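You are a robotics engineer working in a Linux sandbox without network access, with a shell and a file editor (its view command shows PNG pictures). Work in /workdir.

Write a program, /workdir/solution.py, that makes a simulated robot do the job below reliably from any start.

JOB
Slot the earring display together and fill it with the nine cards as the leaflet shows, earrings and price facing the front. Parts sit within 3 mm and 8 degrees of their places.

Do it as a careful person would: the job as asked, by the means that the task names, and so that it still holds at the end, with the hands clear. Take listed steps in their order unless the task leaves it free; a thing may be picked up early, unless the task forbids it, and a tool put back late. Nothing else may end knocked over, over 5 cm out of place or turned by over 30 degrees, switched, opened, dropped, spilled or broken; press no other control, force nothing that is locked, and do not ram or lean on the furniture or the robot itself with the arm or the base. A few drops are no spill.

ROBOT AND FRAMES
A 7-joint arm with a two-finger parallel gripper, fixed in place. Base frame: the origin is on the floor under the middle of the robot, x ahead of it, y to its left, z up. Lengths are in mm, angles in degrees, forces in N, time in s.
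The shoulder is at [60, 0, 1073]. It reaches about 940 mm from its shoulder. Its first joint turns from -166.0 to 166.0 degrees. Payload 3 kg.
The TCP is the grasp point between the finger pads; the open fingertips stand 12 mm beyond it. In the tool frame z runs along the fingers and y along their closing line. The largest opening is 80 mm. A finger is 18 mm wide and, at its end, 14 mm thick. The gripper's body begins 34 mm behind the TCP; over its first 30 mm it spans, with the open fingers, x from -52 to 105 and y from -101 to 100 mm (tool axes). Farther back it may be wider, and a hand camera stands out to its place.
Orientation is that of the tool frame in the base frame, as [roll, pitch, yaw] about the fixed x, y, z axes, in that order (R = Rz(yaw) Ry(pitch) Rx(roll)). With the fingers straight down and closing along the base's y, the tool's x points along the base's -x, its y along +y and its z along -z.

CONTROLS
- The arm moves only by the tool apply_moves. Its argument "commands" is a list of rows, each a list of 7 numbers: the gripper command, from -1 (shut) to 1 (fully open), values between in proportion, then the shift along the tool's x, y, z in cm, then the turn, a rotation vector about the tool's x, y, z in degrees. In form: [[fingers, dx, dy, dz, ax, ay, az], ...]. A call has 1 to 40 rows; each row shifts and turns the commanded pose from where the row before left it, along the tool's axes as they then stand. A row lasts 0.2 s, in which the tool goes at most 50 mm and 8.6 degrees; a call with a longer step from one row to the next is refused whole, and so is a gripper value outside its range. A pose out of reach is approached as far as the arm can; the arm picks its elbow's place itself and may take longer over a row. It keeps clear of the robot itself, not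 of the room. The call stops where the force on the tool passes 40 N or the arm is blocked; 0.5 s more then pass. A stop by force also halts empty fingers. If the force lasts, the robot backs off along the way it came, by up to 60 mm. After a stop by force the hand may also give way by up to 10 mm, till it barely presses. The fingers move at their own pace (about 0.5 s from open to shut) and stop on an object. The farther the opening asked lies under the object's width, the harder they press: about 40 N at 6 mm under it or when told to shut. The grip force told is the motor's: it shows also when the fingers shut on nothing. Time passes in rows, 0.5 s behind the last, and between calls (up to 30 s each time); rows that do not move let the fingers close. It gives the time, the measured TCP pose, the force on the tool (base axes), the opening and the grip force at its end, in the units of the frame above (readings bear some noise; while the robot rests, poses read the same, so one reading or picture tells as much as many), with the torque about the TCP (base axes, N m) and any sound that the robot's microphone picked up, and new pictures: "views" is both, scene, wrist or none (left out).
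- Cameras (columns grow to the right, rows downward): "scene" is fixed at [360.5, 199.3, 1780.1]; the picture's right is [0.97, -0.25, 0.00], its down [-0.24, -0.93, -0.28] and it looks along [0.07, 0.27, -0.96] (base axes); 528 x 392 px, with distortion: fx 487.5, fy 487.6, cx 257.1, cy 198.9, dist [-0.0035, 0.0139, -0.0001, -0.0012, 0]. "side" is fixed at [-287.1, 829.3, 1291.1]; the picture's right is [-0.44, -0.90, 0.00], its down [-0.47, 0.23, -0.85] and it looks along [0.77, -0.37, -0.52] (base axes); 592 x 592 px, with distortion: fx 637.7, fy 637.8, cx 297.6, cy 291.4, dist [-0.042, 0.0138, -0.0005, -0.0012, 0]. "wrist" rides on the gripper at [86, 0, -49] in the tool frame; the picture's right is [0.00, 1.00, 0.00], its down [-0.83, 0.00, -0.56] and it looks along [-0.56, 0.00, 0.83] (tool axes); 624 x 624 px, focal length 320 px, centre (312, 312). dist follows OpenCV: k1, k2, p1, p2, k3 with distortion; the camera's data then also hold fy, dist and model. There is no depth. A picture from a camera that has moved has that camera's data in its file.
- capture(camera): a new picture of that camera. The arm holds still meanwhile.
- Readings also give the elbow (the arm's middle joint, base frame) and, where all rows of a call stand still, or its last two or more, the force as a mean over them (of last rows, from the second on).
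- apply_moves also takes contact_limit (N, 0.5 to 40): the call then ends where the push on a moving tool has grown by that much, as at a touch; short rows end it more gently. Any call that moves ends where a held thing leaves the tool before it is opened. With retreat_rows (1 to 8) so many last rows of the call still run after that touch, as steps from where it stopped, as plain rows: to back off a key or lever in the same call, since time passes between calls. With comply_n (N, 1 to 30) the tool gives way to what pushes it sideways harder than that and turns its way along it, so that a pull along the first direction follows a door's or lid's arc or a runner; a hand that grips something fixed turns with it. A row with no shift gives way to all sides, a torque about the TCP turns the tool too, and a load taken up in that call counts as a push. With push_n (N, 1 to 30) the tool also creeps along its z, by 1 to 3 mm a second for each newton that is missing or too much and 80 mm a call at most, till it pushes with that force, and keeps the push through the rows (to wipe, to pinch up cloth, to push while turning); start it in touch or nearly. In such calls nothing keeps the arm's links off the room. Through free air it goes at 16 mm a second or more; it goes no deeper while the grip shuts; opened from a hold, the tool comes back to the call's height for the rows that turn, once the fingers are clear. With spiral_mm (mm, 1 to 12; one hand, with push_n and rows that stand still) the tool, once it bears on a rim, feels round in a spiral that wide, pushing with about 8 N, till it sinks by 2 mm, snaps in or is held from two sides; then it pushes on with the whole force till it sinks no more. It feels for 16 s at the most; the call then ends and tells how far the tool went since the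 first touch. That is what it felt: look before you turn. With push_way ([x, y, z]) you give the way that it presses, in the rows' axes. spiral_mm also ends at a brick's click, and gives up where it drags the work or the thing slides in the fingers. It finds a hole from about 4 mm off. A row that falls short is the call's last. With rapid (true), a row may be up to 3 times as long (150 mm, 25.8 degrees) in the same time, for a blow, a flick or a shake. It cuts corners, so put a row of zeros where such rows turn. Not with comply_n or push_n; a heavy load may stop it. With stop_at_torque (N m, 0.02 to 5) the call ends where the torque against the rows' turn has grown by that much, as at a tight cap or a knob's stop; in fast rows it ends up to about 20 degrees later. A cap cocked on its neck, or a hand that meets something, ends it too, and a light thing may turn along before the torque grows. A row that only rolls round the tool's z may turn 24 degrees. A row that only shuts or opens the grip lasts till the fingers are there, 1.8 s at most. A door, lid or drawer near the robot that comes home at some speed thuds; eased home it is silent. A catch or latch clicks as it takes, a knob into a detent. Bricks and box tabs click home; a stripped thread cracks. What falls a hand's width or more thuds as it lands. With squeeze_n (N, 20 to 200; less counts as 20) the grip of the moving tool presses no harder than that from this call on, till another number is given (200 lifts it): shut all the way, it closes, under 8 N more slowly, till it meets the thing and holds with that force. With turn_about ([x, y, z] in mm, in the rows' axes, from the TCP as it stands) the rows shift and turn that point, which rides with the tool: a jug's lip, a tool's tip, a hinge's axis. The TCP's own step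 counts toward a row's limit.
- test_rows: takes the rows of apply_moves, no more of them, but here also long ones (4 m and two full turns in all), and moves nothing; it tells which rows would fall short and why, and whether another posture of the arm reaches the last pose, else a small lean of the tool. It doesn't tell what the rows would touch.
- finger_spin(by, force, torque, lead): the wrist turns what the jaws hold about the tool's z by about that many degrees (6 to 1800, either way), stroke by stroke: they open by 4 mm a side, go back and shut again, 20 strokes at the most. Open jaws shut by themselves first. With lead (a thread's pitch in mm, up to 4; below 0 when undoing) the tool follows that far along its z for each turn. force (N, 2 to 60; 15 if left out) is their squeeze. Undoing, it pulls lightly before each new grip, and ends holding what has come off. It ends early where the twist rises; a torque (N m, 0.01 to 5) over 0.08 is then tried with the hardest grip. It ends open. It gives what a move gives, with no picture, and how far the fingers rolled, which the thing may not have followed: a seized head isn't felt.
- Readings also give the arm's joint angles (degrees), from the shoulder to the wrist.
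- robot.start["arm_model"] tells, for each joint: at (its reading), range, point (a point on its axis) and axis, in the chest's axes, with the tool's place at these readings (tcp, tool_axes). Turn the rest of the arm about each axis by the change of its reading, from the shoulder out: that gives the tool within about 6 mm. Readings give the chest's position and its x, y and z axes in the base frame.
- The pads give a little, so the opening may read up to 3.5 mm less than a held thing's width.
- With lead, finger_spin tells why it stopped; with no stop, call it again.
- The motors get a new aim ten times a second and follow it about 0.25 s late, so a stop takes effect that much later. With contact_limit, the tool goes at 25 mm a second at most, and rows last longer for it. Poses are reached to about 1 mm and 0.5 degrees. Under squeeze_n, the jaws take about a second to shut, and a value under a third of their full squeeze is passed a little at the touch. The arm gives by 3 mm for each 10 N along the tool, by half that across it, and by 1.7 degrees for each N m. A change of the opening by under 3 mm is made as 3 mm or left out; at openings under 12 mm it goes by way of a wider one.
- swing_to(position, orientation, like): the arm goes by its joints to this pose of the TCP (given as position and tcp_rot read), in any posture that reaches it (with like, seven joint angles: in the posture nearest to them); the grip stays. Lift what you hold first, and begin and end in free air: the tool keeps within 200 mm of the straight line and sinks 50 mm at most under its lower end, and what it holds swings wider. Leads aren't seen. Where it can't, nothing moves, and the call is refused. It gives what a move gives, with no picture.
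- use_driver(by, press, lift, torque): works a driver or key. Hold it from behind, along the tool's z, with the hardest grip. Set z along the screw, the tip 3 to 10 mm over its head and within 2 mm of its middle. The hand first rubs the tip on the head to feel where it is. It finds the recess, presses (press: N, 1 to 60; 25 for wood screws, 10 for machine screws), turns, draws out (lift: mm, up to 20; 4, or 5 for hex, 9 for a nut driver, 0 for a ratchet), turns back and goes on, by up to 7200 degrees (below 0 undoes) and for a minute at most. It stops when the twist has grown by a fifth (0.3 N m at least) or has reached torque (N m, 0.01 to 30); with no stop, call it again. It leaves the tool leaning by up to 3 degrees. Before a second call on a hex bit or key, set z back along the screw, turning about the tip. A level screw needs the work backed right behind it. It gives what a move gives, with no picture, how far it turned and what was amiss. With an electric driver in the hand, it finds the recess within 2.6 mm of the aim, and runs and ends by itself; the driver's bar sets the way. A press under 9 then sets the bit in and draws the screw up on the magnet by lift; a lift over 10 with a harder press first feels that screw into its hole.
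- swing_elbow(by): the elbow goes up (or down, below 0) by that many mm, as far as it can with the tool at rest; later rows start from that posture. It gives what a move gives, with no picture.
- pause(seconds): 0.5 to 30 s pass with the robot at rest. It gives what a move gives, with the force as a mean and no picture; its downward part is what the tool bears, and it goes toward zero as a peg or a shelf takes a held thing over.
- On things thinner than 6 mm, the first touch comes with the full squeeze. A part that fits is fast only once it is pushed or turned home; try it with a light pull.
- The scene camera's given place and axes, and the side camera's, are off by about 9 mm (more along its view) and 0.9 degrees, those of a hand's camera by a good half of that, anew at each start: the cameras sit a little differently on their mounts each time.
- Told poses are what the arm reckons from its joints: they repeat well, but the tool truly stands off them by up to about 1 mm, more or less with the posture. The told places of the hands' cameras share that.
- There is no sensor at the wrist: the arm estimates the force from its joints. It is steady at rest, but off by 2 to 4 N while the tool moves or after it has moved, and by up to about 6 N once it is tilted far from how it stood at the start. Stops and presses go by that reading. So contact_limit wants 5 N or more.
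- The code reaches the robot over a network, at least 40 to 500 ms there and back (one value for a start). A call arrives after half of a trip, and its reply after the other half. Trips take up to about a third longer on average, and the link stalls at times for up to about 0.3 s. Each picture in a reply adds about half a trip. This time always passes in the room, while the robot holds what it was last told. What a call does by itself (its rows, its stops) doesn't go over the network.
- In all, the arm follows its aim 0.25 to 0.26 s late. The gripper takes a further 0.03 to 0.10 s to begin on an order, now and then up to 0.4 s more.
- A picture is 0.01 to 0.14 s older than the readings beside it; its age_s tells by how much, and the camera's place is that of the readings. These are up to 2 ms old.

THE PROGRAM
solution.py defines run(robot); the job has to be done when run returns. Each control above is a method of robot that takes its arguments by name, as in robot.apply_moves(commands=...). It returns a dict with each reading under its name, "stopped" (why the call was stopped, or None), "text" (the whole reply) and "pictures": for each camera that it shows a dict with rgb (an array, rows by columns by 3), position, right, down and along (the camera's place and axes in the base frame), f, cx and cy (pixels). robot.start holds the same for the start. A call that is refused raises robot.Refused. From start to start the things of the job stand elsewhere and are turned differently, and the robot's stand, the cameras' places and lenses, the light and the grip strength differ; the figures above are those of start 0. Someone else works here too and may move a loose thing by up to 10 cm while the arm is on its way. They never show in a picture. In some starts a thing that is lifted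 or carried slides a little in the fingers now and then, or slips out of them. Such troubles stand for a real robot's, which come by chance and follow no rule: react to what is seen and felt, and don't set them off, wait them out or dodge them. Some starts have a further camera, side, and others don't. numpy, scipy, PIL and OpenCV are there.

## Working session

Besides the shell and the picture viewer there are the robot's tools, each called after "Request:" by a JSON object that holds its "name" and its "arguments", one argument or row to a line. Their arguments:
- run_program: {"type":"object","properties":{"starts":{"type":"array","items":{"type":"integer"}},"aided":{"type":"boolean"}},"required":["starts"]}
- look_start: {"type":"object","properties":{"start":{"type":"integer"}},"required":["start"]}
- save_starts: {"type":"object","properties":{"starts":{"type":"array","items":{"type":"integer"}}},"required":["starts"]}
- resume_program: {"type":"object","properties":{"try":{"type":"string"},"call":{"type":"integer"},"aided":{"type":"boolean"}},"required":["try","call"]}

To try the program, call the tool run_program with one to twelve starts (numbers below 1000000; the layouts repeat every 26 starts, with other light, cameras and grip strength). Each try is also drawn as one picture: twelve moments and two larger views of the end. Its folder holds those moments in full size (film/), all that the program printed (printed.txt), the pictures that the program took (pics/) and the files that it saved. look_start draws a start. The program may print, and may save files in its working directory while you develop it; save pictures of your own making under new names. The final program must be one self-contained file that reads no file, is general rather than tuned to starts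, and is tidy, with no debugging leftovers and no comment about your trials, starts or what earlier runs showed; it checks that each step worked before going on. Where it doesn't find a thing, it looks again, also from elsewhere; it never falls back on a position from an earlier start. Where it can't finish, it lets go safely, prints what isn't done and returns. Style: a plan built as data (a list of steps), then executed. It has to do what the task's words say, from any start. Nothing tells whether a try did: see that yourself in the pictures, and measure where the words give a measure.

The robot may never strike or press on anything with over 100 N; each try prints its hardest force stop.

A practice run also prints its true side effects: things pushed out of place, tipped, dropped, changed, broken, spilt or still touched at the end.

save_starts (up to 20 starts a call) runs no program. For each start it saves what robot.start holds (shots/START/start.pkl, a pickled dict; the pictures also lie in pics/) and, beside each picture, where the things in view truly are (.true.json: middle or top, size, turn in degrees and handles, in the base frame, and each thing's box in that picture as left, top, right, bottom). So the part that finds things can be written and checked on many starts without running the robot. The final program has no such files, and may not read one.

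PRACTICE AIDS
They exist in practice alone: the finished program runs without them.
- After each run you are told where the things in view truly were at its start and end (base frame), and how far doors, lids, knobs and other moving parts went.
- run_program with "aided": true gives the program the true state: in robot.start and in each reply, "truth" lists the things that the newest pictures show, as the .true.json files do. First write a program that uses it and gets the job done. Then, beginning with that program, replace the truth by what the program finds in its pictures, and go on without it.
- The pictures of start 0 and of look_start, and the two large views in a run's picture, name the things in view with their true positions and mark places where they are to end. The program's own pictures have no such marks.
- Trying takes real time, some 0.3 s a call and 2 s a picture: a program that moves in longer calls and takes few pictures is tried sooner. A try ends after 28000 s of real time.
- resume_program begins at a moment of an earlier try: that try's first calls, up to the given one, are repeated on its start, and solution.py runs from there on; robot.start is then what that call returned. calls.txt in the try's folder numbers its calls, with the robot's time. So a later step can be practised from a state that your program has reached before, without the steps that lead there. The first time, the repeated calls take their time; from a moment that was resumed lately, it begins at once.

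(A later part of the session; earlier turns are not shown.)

View /workdir/v1.png

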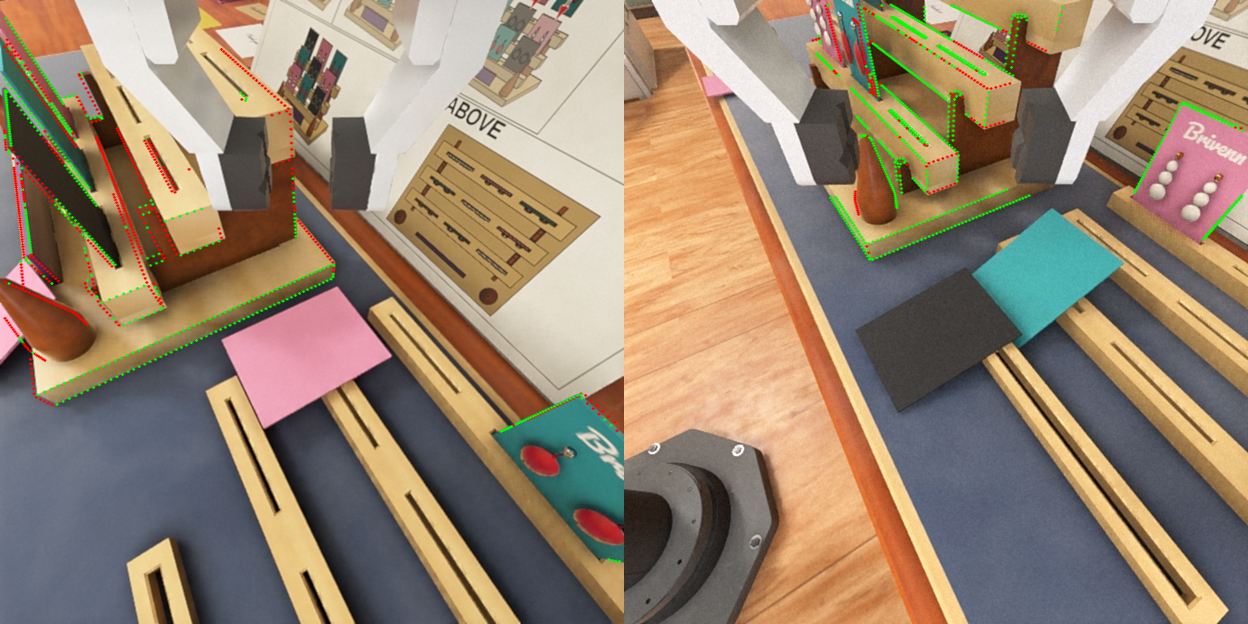

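```bash
cd /workdir && ls && wc -l src/*.py && cat src/d_job.py
```

```text
__pycache__
build.sh
dev
final.sh
lg.sh
log.txt
m1.png
m2.png
pics
rc.sh
runs
shots
solution.py
src
src_v1
src_v2
src_v3
src_v4
src_v5
src_v6
src_v7
src_v8
src_v9
start0
tr.py
v1.png
v2.png
  333 src/a_geom.py
  419 src/b_vision.py
  140 src/c_arm.py
 1019 src/d_job.py
 1911 total


# ---------------------------------------------------------------- the plan

@dataclass
class Step:
    """A part goes into its support, to the seat in the support's frame, sliding in by depth.

    The leaflet leaves the order free among the steps of one stage.
    """
    stage: str
    name: str
    shape: Shape
    support: str
    seat: np.ndarray
    depth: float


# Sides and rails are set toward the back of their play, as the cards lean forward in theirs.
ROWS = {"front": ("pink", "teal", "black"), "middle": ("teal", "black", "pink"),
        "top": ("black", "pink", "teal")}
PLAN = [
    Step("sides", "left side", SIDE, "base", shift(-90, 15.4, 4) @ spin(z=90), 10),
    Step("sides", "right side", SIDE, "base", shift(90, 15.4, 4) @ spin(z=90), 10),
    Step("rails", "front rail", RAIL, "base", shift(0, -26.4, 25), 11),
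    Step("rails", "middle rail", RAIL, "base", shift(0, 13.6, 55), 11),
    Step("rails", "top rail", RAIL, "base", shift(0, 53.6, 85), 11),
    Step("cones", "left cone", CONE, "base", shift(-102, -66, 14), 10),
    Step("cones", "right cone", CONE, "base", shift(102, -66, 14), 10),
    Step("plaque", "plaque", PLAQUE, "base", shift(0, -68, 4), 10),
] + [Step(row, f"{colour} card of the {row} row", card, f"{row} rail",
          shift(70 * (colours.index(colour) - 1), 0.1, 10), 10)
     for row, colours in ROWS.items() for colour, card in CARDS.items()]

BASE_VIEWS = [hand(0, -15, 120), hand(0, 20, 105, 0, 20), hand(20, 0, 140, 90),
              hand(10, 0, 105, 90, 25), hand(0, 10, 150, 170)]
SURVEY = [((SIDE, RAIL), [hand(-290, -20, 230), hand(-340, -40, 200, -30)]),
          ((*CARDS.values(), PLAQUE, CONE), [hand(250, -30, 220), hand(330, -20, 190)])]
AREAS = [(450, -50), (450, 60), (270, -30), (-270, -30), (0, -60), (-450, -20)]
REVIEW, PARKED = hand(0, -50, 190, 0, 15), hand(0, -120, 300, 0, -10)

# The tray and the table, the other goods that may lie on it, and the board with the leaflet.
GROUND = np.array([box(MAT_X + RIM, (TRAY_EDGE, MAT_Y[1] + RIM), (-50, 0)),
                   box(900, (TABLE_EDGE, 600), (-50, -TABLE_DROP))])
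GOODS = np.array([box((430 * s, 900 * s), (TABLE_EDGE, 600), (-50, 30)) for s in (-1, 1)])
LEAFLET_POSE, LEAFLET = shift(0, 144, 0) @ spin(x=-30), box(218, (0, 20), (-12, 420))[None]

# How well a fit has to be rated, and how far a part may be from where it is thought to be.
SURE, LIKELY, POSSIBLE = 0.82, 0.7, 0.48
IN_RACK, ON_FLAT = (1.5, 1.5, 0.4, 2.5, 0.1, 0.5), (3, 3, 0.5, 0.4, 0.4, 3)
IN_SEAT, IN_NOTCHES = (1, 1, 1.5, 2, 0.5, 0.5), (0.3, 1.5, 0.7, 0.15, 0.15, 0.3)
NUDGED, SHOVED = (2, 2, 0.7, 0.15, 0.15, 0.4), (15, 15, 0.7, 0.15, 0.15, 3)
FIRM_IN_HAND, SUNK_IN_HAND = (0.3, 0.6, 0.3, 2, 0.3, 0.25), (0.4, 0.6, 11, 2, 0.5, 0.25)
ASTRAY, ASTRAY_IN_HAND = (2, 2, 2, 3, 3, 3), (2, 0.6, 2, 2, 3, 1)

ATTEMPTS = 12

# Where room for putting a part down is looked for.
AT_FRONT = [shift(x, -95, 0) for x in span(330, 15)]
ON_MAT = [shift(y=y) @ T for T in AT_FRONT for y in (0, 25, 50, 95)]
ON_BASE = [shift(x, y, 14) for x in span(45, 15) for y in (-30, 0, 30)]

# A part first enters its seat by ENTRY. Where it doesn't, it is tried a little to each side.
ENTRY = 6.0
ACROSS, ALONG = (0, -1.2, 1.2, -2.4, 2.4, -3.6, 3.6), (0, 1.3, -1.3, 2.6, -2.6, 4, -4)
AROUND = sorted(product(ALONG, ACROSS), key=norm)[:21]


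@dataclass
class Spot:
    """Where a part may be put: its seat in a support's frame, and how deep it slides in there."""
    support: Thing
    seat: np.ndarray
    depth: float = 0.0
    cost: float = 0.0

    @property
    def T(self):
        return self.support.T @ self.seat


def resting(shape, turn):
    """The pose of a part, so turned, that rests with its middle over the origin."""
    T = shift(*-apply(turn, shape.middle)) @ turn
    return shift(z=-apply(T, shape.corners)[:, 2].min()) @ T


FLAT = [spin(x=90), spin(z=180) @ spin(x=-90)]


def foothold(shape):
    """How far behind an edge the middle of a flat board stays when its top is to stick out."""
    return max(4, shape.middle[2] - 23)


def stances(shape, fallen):
    """The ways in which a part may stand in the tray's frame, or lie if it may have fallen."""
    if shape is RAIL:
        return [spin(z=a) for a in span(90, 2)]
    if shape is SIDE:
        return [spin(z=0), spin(z=180)]
    if shape is CONE:
        return [np.eye(4)] + [resting(CONE, spin(z=a) @ spin(y=tilt)) for a in range(0, 360, 12)
                              for tilt in (90, 104.4) if fallen]
    return [spin(x=a) for a in ((0,) if shape is PLAQUE else (0, 3, 5.5, -5.5))]


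@dataclass
class Grasp:
    """A way to take a part: the tool in the part's frame, and the part in the tool's once lifted.

    The fingers come with that opening and close to that width. A scoop first goes through the
    poses of its swing, one pad at that slant under the rim (z outward, y the way it is raised).
    """
    cost: float
    T: np.ndarray
    opening: float
    width: float
    held: np.ndarray = None
    swing: tuple = ()
    rim: np.ndarray = None
    slant: float = 0.0

    def __post_init__(self):
        self.held = inv(self.T) if self.held is None else self.held

    @property
    def release(self):
        return min(self.opening, self.width + 16)

    def risk(self, part):
        """From 12 on, a scoop's pad is so steep that it would shove the board, not raise it."""
        if not self.slant:
            return 0.0
        rise = heading((part.T @ self.rim)[2, 1:3])
        return max(0, rise + self.slant - rise * abs(rise) / 50 - 52) if rise < 95 else np.inf


def usual_grasps(shape, firm):
    """A cone may also be taken by its tip, which does for carrying but is not firm."""
    pads = [(5 * i, hand(x, 0, z, 90, pitch)) for i, (x, z) in enumerate(shape.holds)
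            for pitch in span(135 if shape is CONE else 55, 5)]
    if shape is CONE and not firm:
        pads += [(10 + abs(roll) / 4, hand(0, 0, 47, 90, pitch) @ spin(x=roll))
                 for pitch in span(30, 5) for roll in (0, -8, 8)]
    turns = [(0, a) for a in range(0, 360, 8)] if shape is CONE else [(0, 0), (3, 180)]
    return [Grasp(cost + more, about((T[0, 3], 0, 0), spin(z=a)) @ T @ shift(z=-6),
                  shape.opening, shape.width) for cost, T in pads for more, a in turns]


def pinches(shape):
    """A stiff board that lies flat is taken by two of its edges."""
    return [Grasp(20 - 3 * deep + abs(x) / 10, shift(x, 0, z) @ spin(y=turn) @ spin(x=face)
                  @ hand(0, 0, 12 * np.cos(a) + 9.3 * abs(np.sin(a)) - deep, yaw, np.degrees(a)),
                  width + 14, width)
            for x, z, turn, width in shape.pinches
            for face, yaw, deep in product((90, -90), (0, 180), (0, 1, 2, 3))
            for a in np.radians(span(55, 5))]


def scoop(shape, rim, up, yaw, slant, deep, wider):
    """One finger reaches deep past a board's rim, at a slant to its face.

    Its pad raises the board about the far edge, pushing a little so that the rim stays on it.
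    The fingers close only when that will lay the board flat against the pad. The wider they
    open, the farther the hand can lean before it meets the table.
    """
    length = -apply(inv(rim), shape.corners)[:, 2].min()
    thickness = shape.width / 2 + (up * shape.boxes[:, :, 1]).max()
    a = np.radians(slant)
    opening = min(80, (thickness + 1 + deep * np.sin(a)) / np.cos(a) + 7 + wider)
    start = shift(y=-up * shape.width / 2) @ spin(x=-up * slant)
    tool = start @ hand(0, up * (opening / 2 - 1.1), 12 - deep, yaw)
    pad = apply(start, (0, -up * (1.1 - shape.width / 2), 0))
    raised = np.arcsin(max(0, np.sin(a) - (opening - shape.width) / 2 * np.cos(a) / length))
    swing = [rim @ shift(*(0, up * length * np.sin(b), length * (np.cos(b) - 1) - push) - pad)
             @ tool for b, push in np.linspace((0, 1), (raised, 1 + 6 * a), 8)]
    aside = abs(apply(inv(rim), shape.middle)[0])
    return Grasp(5 + slant / 8 + wider / 12 + 70 / deep + aside / 4, rim @ tool, opening,
                 shape.width, inv(rim @ hand(0, 0, 12 - deep + slant / 35 - wider / 20, yaw)),
                 swing, rim @ spin(z=90 - 90 * up), slant)


def scoops(shape):
    rims = [shift(x, 0, z) @ spin(y=outward) for x, z, outward in shape.rims]
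    ways = (scoop(shape, *how, slant, deep, wider)
            for *how, slant, deep in product(rims, (-1, 1), (90, 270), (0, 22, 36, 46, 55, 62, 70),
                                             (3.5, 4.7, 6, 8, 10))
            for wider in (0, 28, 60) if slant > 30 or not wider)
    return [way for way in ways if clearance(inv(way.held), finger_boxes(shape.width),
                                             [(np.eye(4), shape.boxes)]) > -1]


@lru_cache(maxsize=None)
def grasps(shape, firm, astray):
    ways = usual_grasps(shape, firm)
    if astray:
        ways += scoops(shape) + pinches(shape)
    return [way for way in ways if clearance(way.T, HAND_BOXES, [(np.eye(4), shape.boxes)]) > 1.5]


def pushes(board):
    """Ways to push a lying board about through its middle: (cost, point, normal, direction)."""
    points, _, normals, faces = board.shape.samples(8)
    upper = faces @ board.T[2, :3] > 0.8
    for point, normal in zip(apply(board.T, points[upper]), normals[upper] @ board.T[:3, :3].T):
        for veer in span(20, 10):
            way = apply(spin(z=heading(board.middle - point) + veer), (1, 0, 0))
            glance = between(way, -normal * (1, 1, 0))
            if glance < 42:
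                yield abs(veer) / 4 + glance / 6, point, normal, way


def pushers(tray, point, normal, way):
    """Poses of shut fingers behind the point of an edge, their tips on the mat or on a level
    with a rack or the base: (cost, tool, opening, distance to the first touch)."""
    glance = np.radians(between(way, -normal * (1, 1, 0)))
    for level in (0, 10, 12, 14, max(0, point[2] - 7)):
        overlap = point[2] - level
        for yaw, pitch in product(range(0, 360, 30), span(25, 25)):
            a, b = np.radians((yaw, pitch))
            slack = 3 / np.cos(glance)
            bulk = (14.3 * abs(np.cos(a)) + 9.3 * abs(np.sin(a))) / np.cos(glance)
            start = shift(*(point - (bulk + slack) * way)[:2], level + 0.5) @ spin(z=heading(normal))
            if overlap > 1.2 or not level:
                yield (12 / max(1, overlap) + abs(pitch) / 4 + 4 * bool(yaw % 90),
                       tray @ start @ hand(0, 0, 12 * np.cos(b) + 9.3 * abs(np.sin(b)), yaw, pitch),
                       0, slack)


def squared(T, shape, grasp):
    """A part's pose in the tool frame, once the pads have centred it and turned it flat."""
    if shape is CONE:
        turn = np.cross(T[:3, 2], T[:3, 2] * (1, 0, 1))
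    else:
        across = T[:3, np.abs(T[1, :3]).argmax()]
        turn = np.cross(across, (0, np.sign(across[1]), 0))
    T = spin(*np.degrees(turn)) @ T
    return shift(y=-(T @ inv(grasp.held))[1, 3]) @ T


def play(part):
    return ASTRAY if part.astray else IN_RACK if part.racked else ON_FLAT


def misfit(part, T):
    """How far a part is from the pose T: the shift of its foot, and its turn."""
    off = inv(T) @ part.T
    if part.shape is CONE:
        return norm(off[:3, 3]), between(off[:3, 2], (0, 0, 1))
    return norm(off[:3, 3]), min(norm(rotvec(off @ spin(z=a))) for a in part.shape.turns)


class Insertion:
    """Feels the held part into a spot: first across the slot, then along it.

    A board is tilted so that the corner at one end (-1 or 1) of its foot goes in ahead, well
    inside the slot. That corner slides to the slot's end, and the board swings in about it.
    Other parts (end 0) go in level. Places are those of the corner, in the spot's frame.
    """

    def __init__(self, arm, spot, end):
        self.arm, self.held, self.spot, self.end = arm, arm.held, spot, end
        self.foot = end * self.held.shape.foot
        self.tilt = end and np.degrees(np.arcsin((ENTRY + 2.5) / (2 * self.foot)))
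        self.inside, self.entered = self.foot - 5 * end, spot.depth - ENTRY

    def tool(self, x, y, z, tilted=True):
        return self.spot.T @ shift(x, y, z) @ spin(y=self.tilt * tilted) @ shift(-self.foot) \
            @ inv(self.held.T)

    def place(self, x=None):
        return apply(inv(self.spot.T) @ self.arm.T @ self.held.T,
                     (self.foot if x is None else x, 0, 0))

    def descend(self, offset, z):
        arm, x, y = self.arm, self.inside + offset[0], offset[1]
        over = self.tool(x, y, self.spot.depth + 4)
        arm.move(self.tool(x, y, self.place()[2]))
        if arm.feel(over):
            arm.settle(over, apply(self.held.T, (self.foot, 0, 0)))
            arm.feel(self.tool(x, y, z), 10.0, step=2.0)
        note("in", offset, self.place() - (self.inside, 0, 0))

    def withdraw(self):
        self.arm.move(shift(z=10 + max(0, self.spot.depth - self.place()[2])) @ self.arm.T, step=10)

    def sound(self):
        """A touch on the rim tells how low the part hangs in the fingers."""
        shape = self.held.shape
        self.descend((0, 5.5 + shape.width / 2 * bool(shape.foot)), self.spot.depth - 15)
        sunk = max(self.place()[2] - self.spot.depth + 0.5, -8 if self.held.astray else -1.5)
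        self.held.T = inv(self.arm.T) @ shift(z=-sunk) @ self.arm.T @ self.held.T
        self.withdraw()

    def swing_in(self, along, y):
        arm = self.arm
        if self.end or along:
            arm.feel(self.tool(self.foot + self.end + along, y, self.entered), step=2.0)
        x = self.place()[0]
        if not self.end or arm.feel(self.tool(x, y, self.entered, False), 12.0, step=2.0):
            arm.feel(self.tool(x - self.end / 2, y, -5, False), 12.0, step=2.0)
        note("home", along, x - self.foot, self.place(0))
        if self.place(0)[2] < 3:
            return True
        arm.feel(self.tool(x, y, self.entered + 1))
        return False

    def attempt(self, offset):
        self.descend(offset, self.entered)
        x, y, z = self.place()
        if z < self.entered + 2.5 and any(self.swing_in(offset[0] + (self.end or 1) * along, y)
                                        for along in ALONG):
            return True
        self.withdraw()
        return False

    def run(self):
        """Tells whether the part is home."""
        if not (self.held.astray and self.end) and self.attempt((0, 0)):
            return True
        self.sound()
        return any(map(self.attempt, AROUND if self.held.shape is CONE else product([0], ACROSS)))


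# ---------------------------------------------------------------- the job

class Job:
    def __init__(self, robot):
        self.robot, self.arm = robot, Arm(robot)
        self.base = Thing(BASE, np.eye(4))
< truncated lines 365-741 >
...      def laid(turns, places=ON_MAT, count=2):
            return [T @ resting(shape, turn) for turn in turns
                    for T in islice(self.free_places(part, places, resting(shape, turn)), count)]

        yield [Spot(rack, np.eye(4), shape.holder[1, 2], norm(rack.T[:2, 3]) / 20)
               for rack in self.emptied if rack.shape is shape
               and all(norm(t.T[:3, 3] - rack.T[:3, 3]) > 15 for t in self.loose)]
        if shape is RAIL:
            yield [Spot(self.base, T) for T in laid([np.eye(4)])]
        elif shape is SIDE:
            turns = [spin(z=a) @ turn for a in span(90, 45) for turn in FLAT]
            yield leading_to(seats, laid(turns, ON_MAT + ON_BASE))
        elif shape is CONE:
            leaning = [spin(z=a) @ spin(y=tilt) for a in range(0, 360, 90) for tilt in (12, 24)]
            standing = [Spot(self.base, T, cost=between(T[:3, 2], (0, 0, 1)) / 4)
                        for T in laid([np.eye(4)] + leaning)]
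            yield standing
            yield leading_to(standing, laid([spin(z=a) @ spin(y=104.4) for a in range(0, 360, 45)]))
        elif part.astray:
            if shape.pinches:
                brink = [shift(T[0, 3], TRAY_EDGE + foothold(shape)) for T in AT_FRONT]
                yield leading_to(seats, laid(FLAT, brink, 4))
            tipped = [spin(z=-a) @ spin(x=20) @ spin(y=a) for a in (90, 180, 270)]
            places = self.free_places(part, AT_FRONT, resting(shape, FLAT[0]))
            yield [Spot(self.base, T @ shift(*apply(turn, (0, 20, 0))[:2]) @ resting(shape, turn))
                   for T in islice(places, 3) for turn in tipped]

    def view_of(self, shape, grasp):
        """A pose over a grasp from which the part shows well; thin parts are seen from aside."""
        aside = grasp[:3, 1] * -np.sign(grasp[:3, 1] @ (self.tray[:3, 1] + self.tray[:3, 0] / 2))
        return shift(*aside * (50 if shape.width < 10 else 0)) @ shift(z=50) @ grasp

    # Taking and putting

    def pick(self, part, grasp):
        arm, shape = self.arm, part.shape
        note("grasp", grasp.T[:3, 3], grasp.T[:3, 2], lean(part.T @ grasp.T), float(grasp.opening), float(grasp.slant), float(grasp.risk(part)), float(part.astray), inv(grasp.held)[:3, 3])
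        arm.opening, doubtful = grasp.opening, [replace(part)] * (2 if part.quality < LIKELY else 1)
        views = [] if part.astray else [self.view_of(shape, part.T @ grasp.T)]
        seen = self.examine(part, play(part), views)
        if seen.quality < (POSSIBLE if shape is CONE else LIKELY):
            self.phantoms += doubtful
            raise Mishap(f"the {shape.name} is not where it was")
        part.T, part.quality, tool = seen.T, seen.quality, seen.T @ grasp.T
        if part.astray and (lean(tool) > 60 or self.room(tool, grasp.opening, part) < -1):
            raise Mishap(f"the {shape.name} lies otherwise than it seemed")
        clear = backed_off(tool, min(50, 20 + part.corners[:, 2].max() - tool[2, 3]))
        self.travel(backed_off(tool, 50))
        arm.move(clear)
        arm.settle(clear, np.zeros(3), 0.6)
        if not arm.feel(tool) and norm(arm.T[:3, 3] - tool[:3, 3]) > 2:
            self.shunned.append(tool)
            arm.move(backed_off(arm.T, 50))
            raise Mishap("the fingers met something")
        held = squared(inv(arm.T) @ tool @ grasp.held, shape, grasp)
        if grasp.swing:
            arm.follow([arm.T] + [part.T @ T for T in grasp.swing], contact_limit=8.0)
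            note("swing", (arm.T - part.T @ grasp.swing[-1])[:3, 3], arm.reply["wrist_force"])
        arm.grip(0)
        note("grip", arm.gap, (inv(tool) @ arm.T)[:3, 3], arm.reply["wrist_force"])
        if not 0.05 < arm.gap < grasp.width + 2:
            arm.grip(grasp.opening)
            arm.move(backed_off(arm.T, 50))
            if part.quality < SURE:
                self.phantoms += doubtful
            if part.astray:
                self.shunned.append(tool)
                self.misses += 1
            raise Mishap(f"the fingers missed the {shape.name}")
        self.loose.remove(part)
        self.grasp, self.misses = grasp, 0
        self.origin = [] if part.astray else [Spot(self.base, inv(self.tray) @ part.T)]
        if part.racked:
            rack = Thing(shape, levelled(part.T), True)
            if part.quality > SURE:
                self.emptied = [t for t in self.emptied if norm(t.middle - rack.middle) > 15] + [rack]
            self.origin = [Spot(rack, np.eye(4), shape.holder[1, 2])]
        arm.held = Thing(shape, held, astray=part.astray)
        self.lift(part)

    def lift(self, part):
        """Raises the part just taken. If it is stuck or slides far in the fingers, it is set back."""
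        arm, tool = self.arm, self.arm.T
        raised = shift(z=30) @ tool
        if not (arm.feel(raised, 20.0) if part.astray else arm.move(raised, step=10)):
            arm.feel(tool, 10.0)
            self.let_go(part)
            self.shunned.append(tool)
            raise Mishap(f"the {part.shape.name} did not lift")
        if self.look_in_hand(arm.shot()) > 10 and not part.astray:
            arm.feel(tool, 10.0, step=3.0)
            if (arm.T @ arm.held.T)[2, 3] < part.T[2, 3] + 4:
                self.let_go(part)
            raise Mishap(f"the {part.shape.name} slid in the fingers")

    def push(self, part, first, last):
        """Pushes a lying board along by its rear edge; it then has to be found anew."""
        arm = self.arm
        note("slide", apply(inv(self.tray), first[:3, 3]), apply(inv(self.tray), last[:3, 3]), rotvec(inv(self.tray @ hand(0, 0, 0)) @ first))
        arm.grip(0)
        self.travel(shift(z=30) @ first)
        arm.settle(shift(z=15) @ first, np.zeros(3))
        down = arm.feel(first) or arm.T[2, 3] < first[2, 3] + 1
        if not (down and arm.feel(last, 9.0, step=4.0)):
            self.shunned.append(first)
        note("slid", (inv(last) @ arm.T)[:3, 3], arm.reply["wrist_force"])
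        self.loose.remove(part)
        self.lost.append((part.shape, shift(*part.middle + last[:3, 3] - first[:3, 3])))
        self.misses = 0
        arm.move(shift(z=30) @ arm.T, step=15)
        arm.grip(part.shape.opening)
        self.overview()

    def look_in_hand(self, shot):
        """Measures the held part anew, and tells how far it has sunk in the fingers.

        A card shows only edge on here, so how low it hangs is left to be felt.
        """
        held, tool = self.arm.held, self.arm.T
        thing = replace(held, T=tool @ squared(held.T, held.shape, self.grasp))
        level = np.cross(tool[:3, 1], (0, 0, 1))
        pads = shift(*apply(tool, (0, 0, 6))) @ spin(z=heading(level))
        thin = held.shape in CARDS.values()
        seen = locate(thing, [shot], [], ASTRAY_IN_HAND if held.astray and not thin else FIRM_IN_HAND, pads)
        if not thin:
            sunk = locate(thing, [shot], [], SUNK_IN_HAND, pads)
            if sunk.T[2, 3] < seen.T[2, 3] - 2 and sunk.quality > seen.quality + 0.05:
                seen = sunk
        note("in hand", (seen.T - thing.T)[:3, 3] @ pads[:3, :3], rotvec(inv(pads) @ seen.T @ inv(thing.T) @ pads), seen.quality, seen.quality)
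        if seen.quality > POSSIBLE:
            held.T = inv(tool) @ seen.T
        return thing.T[2, 3] - (tool @ held.T)[2, 3]

    def look_at(self, support, shot):
        self.track(shot)
        if support.shape is RAIL:
            seen = self.measure(support, [shot], IN_NOTCHES)
            note("support", (inv(support.T) @ seen.T)[:3, 3], rotvec(inv(support.T) @ seen.T), seen.quality)
            support.T = seen.T if seen.quality > LIKELY else support.T

    def put(self, spot):
        """Sets the held part down at the spot and lets go. Gives it as it stands."""
        arm, held = self.arm, self.arm.held
        for _ in range(2):
            self.travel(shift(z=spot.depth + 20) @ spot.T @ inv(held.T))
            shot = arm.shot()
            self.look_in_hand(shot)
            self.look_at(spot.support, shot)
            if not spot.depth:
                arm.feel(shift(z=-4) @ spot.T @ inv(held.T), step=3.0)
            if not spot.depth or Insertion(arm, spot, self.leading_end(spot)).run():
                part = Thing(held.shape, spot.T, astray=held.astray)
                self.let_go(part)
                return part
        raise Mishap(f"the {held.shape.name} does not go in")

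    def let_go(self, part):
        arm = self.arm
        arm.grip(self.grasp.release)
        arm.move(backed_off(arm.T, 22 + part.corners[:, 2].max() - arm.T[2, 3]), step=15)

    def put_away(self, seats=()):
        """Frees the hand: the part goes back where it came from, or to a stopover, or is at
        least set down gently where there is room."""
        arm, held = self.arm, self.arm.held
        if not held:
            return
        part = replace(held, T=arm.T @ held.T)
        for spots in chain([self.origin], self.stopovers(part, seats)):
            try:
                way = self.seating(part, replace(self.grasp, held=held.T), spots)
                if way:
                    self.put(way[1])
            except Mishap as why:
                print(f"putting the {held.shape.name} away: {why}")
            if not arm.held:
                return
        turn = resting(part.shape, pose((inv(self.tray) @ arm.T @ held.T)[:3, :3]))
        place = next(self.free_places(part, ON_MAT + ON_BASE, turn), shift(-270, -45, 20))
        tool = self.tray @ place @ turn @ inv(held.T)
        self.travel(shift(z=40) @ tool, exact=False)
        arm.feel(shift(z=-60) @ arm.T)
        self.let_go(replace(held, T=arm.T @ held.T))

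    # Checking

    def check(self, step, views=()):
        """Looks for a step's part at its seat. Only if it sits there is the step done."""
        seat = self.seat(step).T
        seen = self.examine(self.placed.setdefault(step.name, Thing(step.shape, seat)), IN_SEAT, views)
        del self.placed[step.name]
        away, turn = misfit(seen, self.seat(step).T)
        note("check", away, turn, seen.quality)
        if seen.quality > LIKELY and away < 3 and turn < 8:
            self.placed[step.name] = replace(seen, astray=False)
        elif seen.quality > LIKELY:
            self.loose.append(replace(seen, astray=True))
        else:
            self.lost.append((step.shape, seat))

    def review(self):
        """Looks the display over; a part that carries no other and is not in place is done again."""
        shot = self.overview()
        for step in PLAN:
            part = self.placed[step.name]
            seen = self.measure(part, [shot], IN_SEAT)
            note("review", step.name, apply(inv(self.tray), seen.middle), misfit(seen, part.T), seen.quality)
            if step.shape not in (SIDE, RAIL) and \
                    (seen.quality < LIKELY or misfit(seen, part.T)[0] > 2.5):
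                self.check(step)

    # Doing a step

    def attempt(self, step):
        """Takes a part to the step's seat or, where no one grasp will do for that, nearer to it."""
        shape = step.shape
        if self.missing(shape) > 0:
            lost = [inv(self.tray) @ shift(*T[:3, 3]) for s, T in self.lost[::-1] if s is shape]
            self.search(shape, [T[:2, 3] for T in distinct(lost, shape, 80)])
        if not any(t.shape is shape for t in self.loose):
            self.search(shape, AREAS)
        if not any(t.shape is shape for t in self.loose):
            raise DeadEnd(f"no {shape.name} can be found")
        part, grasp, spot = self.choose(shape, self.seat(step))
        if not grasp:
            self.push(part, *spot)
            return
        self.pick(part, grasp)
        part = self.put(spot)
        if misfit(part, self.seat(step).T)[0] < 1:
            self.placed[step.name] = part
            self.track(self.arm.shot())
            self.check(step, [self.view_of(shape, part.T @ inv(grasp.held))])
            if step.name not in self.placed:
                raise Mishap(f"the {shape.name} does not sit in its place")
            return
        note("stopover", apply(inv(self.tray), part.T[:3, 3]), part.T[:3, 2])
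        if shape.foot and not spot.depth:
            self.lost.append((shape, shift(*part.middle)))
            return
        if shape is CONE and part.T[2, 2] > 0.5:
            part.T = shift(*part.T[:2, 3], self.tray[2, 3])
        self.loose.append(Thing(shape, part.T, racked=bool(spot.depth), quality=1.0))

    def recover(self, step):
        """Frees the hand and finds out anew where everything is."""
        arm = self.arm
        self.put_away([self.seat(step)])
        strays = [t for t in self.loose if t.astray and t.shape is step.shape]
        lost = [(step.shape, shift(*t.middle)) for t in strays] + [(step.shape, arm.T)]
        self.loose = [t for t in self.loose if t not in strays]
        arm.grip(max(arm.opening, step.shape.opening))
        self.overview()
        self.survey()
        if self.missing(step.shape) > 0:
            self.check(step)
        self.lost += lost

    def carry_out(self, step):
        """Tries a step until it is done or seems hopeless for now."""
        dead_ends = 0
        for _ in range(ATTEMPTS):
            try:
                if self.troubled:
                    self.recover(self.troubled)
                self.troubled = None
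                if step.name not in self.placed:
                    self.attempt(step)
            except Mishap as why:
                print(f"{step.name}: {why}")
                note("MISHAP", why)
                self.troubled = self.troubled or step
                dead_ends += isinstance(why, DeadEnd)
            if step.name in self.placed or dead_ends == 2:
                return

    def undone(self, steps=PLAN):
        return [step for step in steps if step.name not in self.placed]

    def work(self):
        """Goes through the plan. A step that fails gets another go after the rest of its stage."""
        for _, stage in groupby(self.undone(), lambda step: step.stage):
            stage = list(stage)
            for _ in range(2):
                for step in self.undone(stage):
                    note("==", step.name)
                    self.carry_out(step)
            if self.undone(stage):
                raise Mishap(f"the {self.undone(stage)[0].name} could not be fitted")

    def stand_down(self):
        """Lets go of what the hand may hold, and takes the hand clear."""
        self.put_away()
        self.travel(self.tray @ PARKED)


def run(robot):
    job = Job(robot)
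    try:
        job.find_base()
        try:
            job.survey()
            for _ in range(3):
                if job.undone():
                    job.work()
                    job.review()
        finally:
            job.stand_down()
    except (Mishap, robot.Refused) as why:
        print(f"Stopped: {why}")
    undone = ", ".join(step.name for step in job.undone())
    print(f"Not done: {undone}" if undone else "All is in place.")
```

```bash
cd /workdir && cat src/c_arm.py && cat final.sh build.sh
```

```text
# ---------------------------------------------------------------- moving

WRIST_MIDDLE, WRIST_RANGE = -45.0, 160.0
CAMERA = (86, 0, -49)
SHOULDER, ARM_LENGTH, HAND_LENGTH, WRIST_OFFSET = np.array([60, 0, 1073]), 716.0, 207.0, 88.0


class Mishap(Exception):
    """Something went wrong that a new look and a new try may mend."""


class DeadEnd(Mishap):
    """A part was looked for everywhere, or there is no way to take it."""


def hand(x, y, z, yaw=0.0, pitch=0.0):
    """A pose of the tool, fingers down. At yaw 0 they close along x and the camera looks to +y.

    A positive pitch raises the camera's side of the hand.
    """
    return shift(x, y, z) @ spin(z=yaw + 90) @ spin(y=180) @ spin(y=pitch)


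def spare_reach(tool):
    """How much farther the arm could stretch with the tool at this pose."""
    x, y, z = apply(inv(tool), SHOULDER)
    return ARM_LENGTH - np.hypot(z + HAND_LENGTH, np.hypot(x, y) - WRIST_OFFSET)


def lean(tool):
    return between(tool[:3, 2], (0, 0, -1))


def backed_off(tool, by):
    """The tool, drawn that far upward along the faces of its pads."""
    up = tool[2, :3] * (1, 0, 1)
    return tool @ shift(*by * up / norm(up))


class Arm:
    """The arm and its camera; held is the part in the fingers, at its pose in the tool frame."""

    def __init__(self, robot):
        self.robot, self.mount = robot, np.eye(4)
        self.opening = min(robot.start["finger_gap"], 80.0)
        self.held, self.held_gap = None, 0.0
        self.read(robot.start)

    def read(self, reply):
        rotation = Rotation.from_euler("xyz", reply["tcp_rot"], degrees=True).as_matrix()
        self.T = pose(rotation, reply["position"])
        self.gap, self.joints = reply["finger_gap"], reply["joint angles"]
        self.stopped = reply["stopped"]
        if self.held and self.gap < min(self.held_gap, self.held.shape.width) / 4:
            name, self.held = self.held.shape.name, None
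            raise Mishap(f"the {name} slipped out of the fingers")

    def wrist_at(self, tool):
        """How far from its middle the last joint would about be with the tool at this pose."""
        return wrap(self.joints[6] - WRIST_MIDDLE + heading(tool[:3, 3]) - heading(self.T[:3, 3])
                    - heading(tool[:3, 1]) + heading(self.T[:3, 1]))

    def path(self, goals, step=40.0, eased=True, start=None):
        """The poses, a row apart, on straight ways through the goals; the wrist never winds up."""
        path = [self.T if start is None else start]
        for goal in goals:
            start = path[-1]
            yaw = self.wrist_at(start) - self.wrist_at(goal) \
                + wrap(heading(goal[:3, 3]) - heading(start[:3, 3]))
            tilt = rotvec(inv(start) @ spin(z=-yaw) @ goal)
            way = goal[:3, 3] - start[:3, 3]
            size = max(norm(way) / step, (abs(yaw) + norm(tilt)) / 8.0)
            count = max(1, int(np.ceil(size * (1.3 if eased else 1))))
            for t in np.arange(1, count + 1) / count:
                t -= 0.3 * eased * np.sin(2 * np.pi * t) / (2 * np.pi)
                rotation = (spin(z=yaw * t) @ start @ spin(*tilt * t))[:3, :3]
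                path.append(pose(rotation, start[:3, 3] + way * t))
        return path

    def rows(self, path):
        return [[self.opening / 40 - 1, *map(float, s[:3, 3] / 10), *map(float, rotvec(s))]
                for s in (inv(a) @ b for a, b in zip(path, path[1:]))]

    def can_reach(self, *goals):
        path = self.path(goals, eased=False)
        path = path[:-1:len(path) // 40 + 1] + path[-1:]
        return not self.robot.test_rows(commands=self.rows(path)).get("would fall short")

    def follow(self, path, **options):
        rows = self.rows(path)
        for first in range(0, len(rows), 40):
            self.read(self.robot.apply_moves(commands=rows[first:first + 40], **options))
            if self.stopped:
                return False
        miss = inv(path[-1]) @ self.T
        return norm(miss[:3, 3]) < 6 and norm(rotvec(miss)) < 3

    def move(self, *goals, step=40.0):
        """Goes through the poses in free air; tells whether it got to the last."""
        return self.follow(self.path(goals, step))

    def feel(self, goal, limit=7.0, step=5.0):
        """Goes slowly to the pose; tells whether it got there without a touch."""
        return self.follow(self.path([goal], step, eased=False), contact_limit=limit)

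    def settle(self, goal, tip, within=0.3, tries=5):
        """Nudges the tool until its point tip is over that point's place in the goal."""
        for _ in range(tries):
            miss = apply(goal, tip) - apply(self.T, tip)
            tilt = rotvec(goal @ inv(self.T))
            if norm(miss[:2]) < within and abs(miss[2]) < 1 and np.abs(tilt).max() < 0.45:
                return
            tilt = np.where(np.abs(tilt) > 0.25, tilt, 0)
            self.move(shift(*0.75 * miss) @ about(apply(self.T, tip), spin(*0.75 * tilt)) @ self.T)

    def mend_posture(self, goal, aloft):
        """Over many moves the elbow drifts aside, and a leaning hand may flip the wrist over.

        If that keeps the arm from the goal, it swings back into its first posture, aloft.
        """
        if abs(self.joints[4]) > 90 and not self.can_reach(goal):
            self.move(shift(z=aloft[2, 3] - self.T[2, 3]) @ self.T)
            angles = Rotation.from_matrix(aloft[:3, :3]).as_euler("xyz", degrees=True)
            self.read(self.robot.swing_to(position=aloft[:3, 3].tolist(),
                                          orientation=angles.tolist(),
                                          like=list(self.robot.start["joint angles"])))
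            note("swung", self.joints)
        if abs(self.joints[2]) > 30:
            self.read(self.robot.swing_elbow(by=300))

    def grip(self, opening):
        self.opening, self.held = opening, None
        self.follow([self.T, self.T])
        self.held_gap = self.gap

    def shot(self):
        picture = self.robot.capture(camera="wrist")["pictures"]["wrist"]
        return Shot(picture, self.T, self.gap, self.mount)
#!/bin/sh
cd /workdir && cat src/a_geom.py src/b_vision.py src/c_arm.py src/d_job.py | grep -v '^ *note(' > solution.py && python3 -m py_compile solution.py && wc -l solution.py && ! grep -n 'note(' solution.py
#!/bin/sh
cd /workdir && cat src/a_geom.py src/b_vision.py src/c_arm.py src/d_job.py dev/hooks.py $@ > solution.py && python3 -m py_compile solution.py
```

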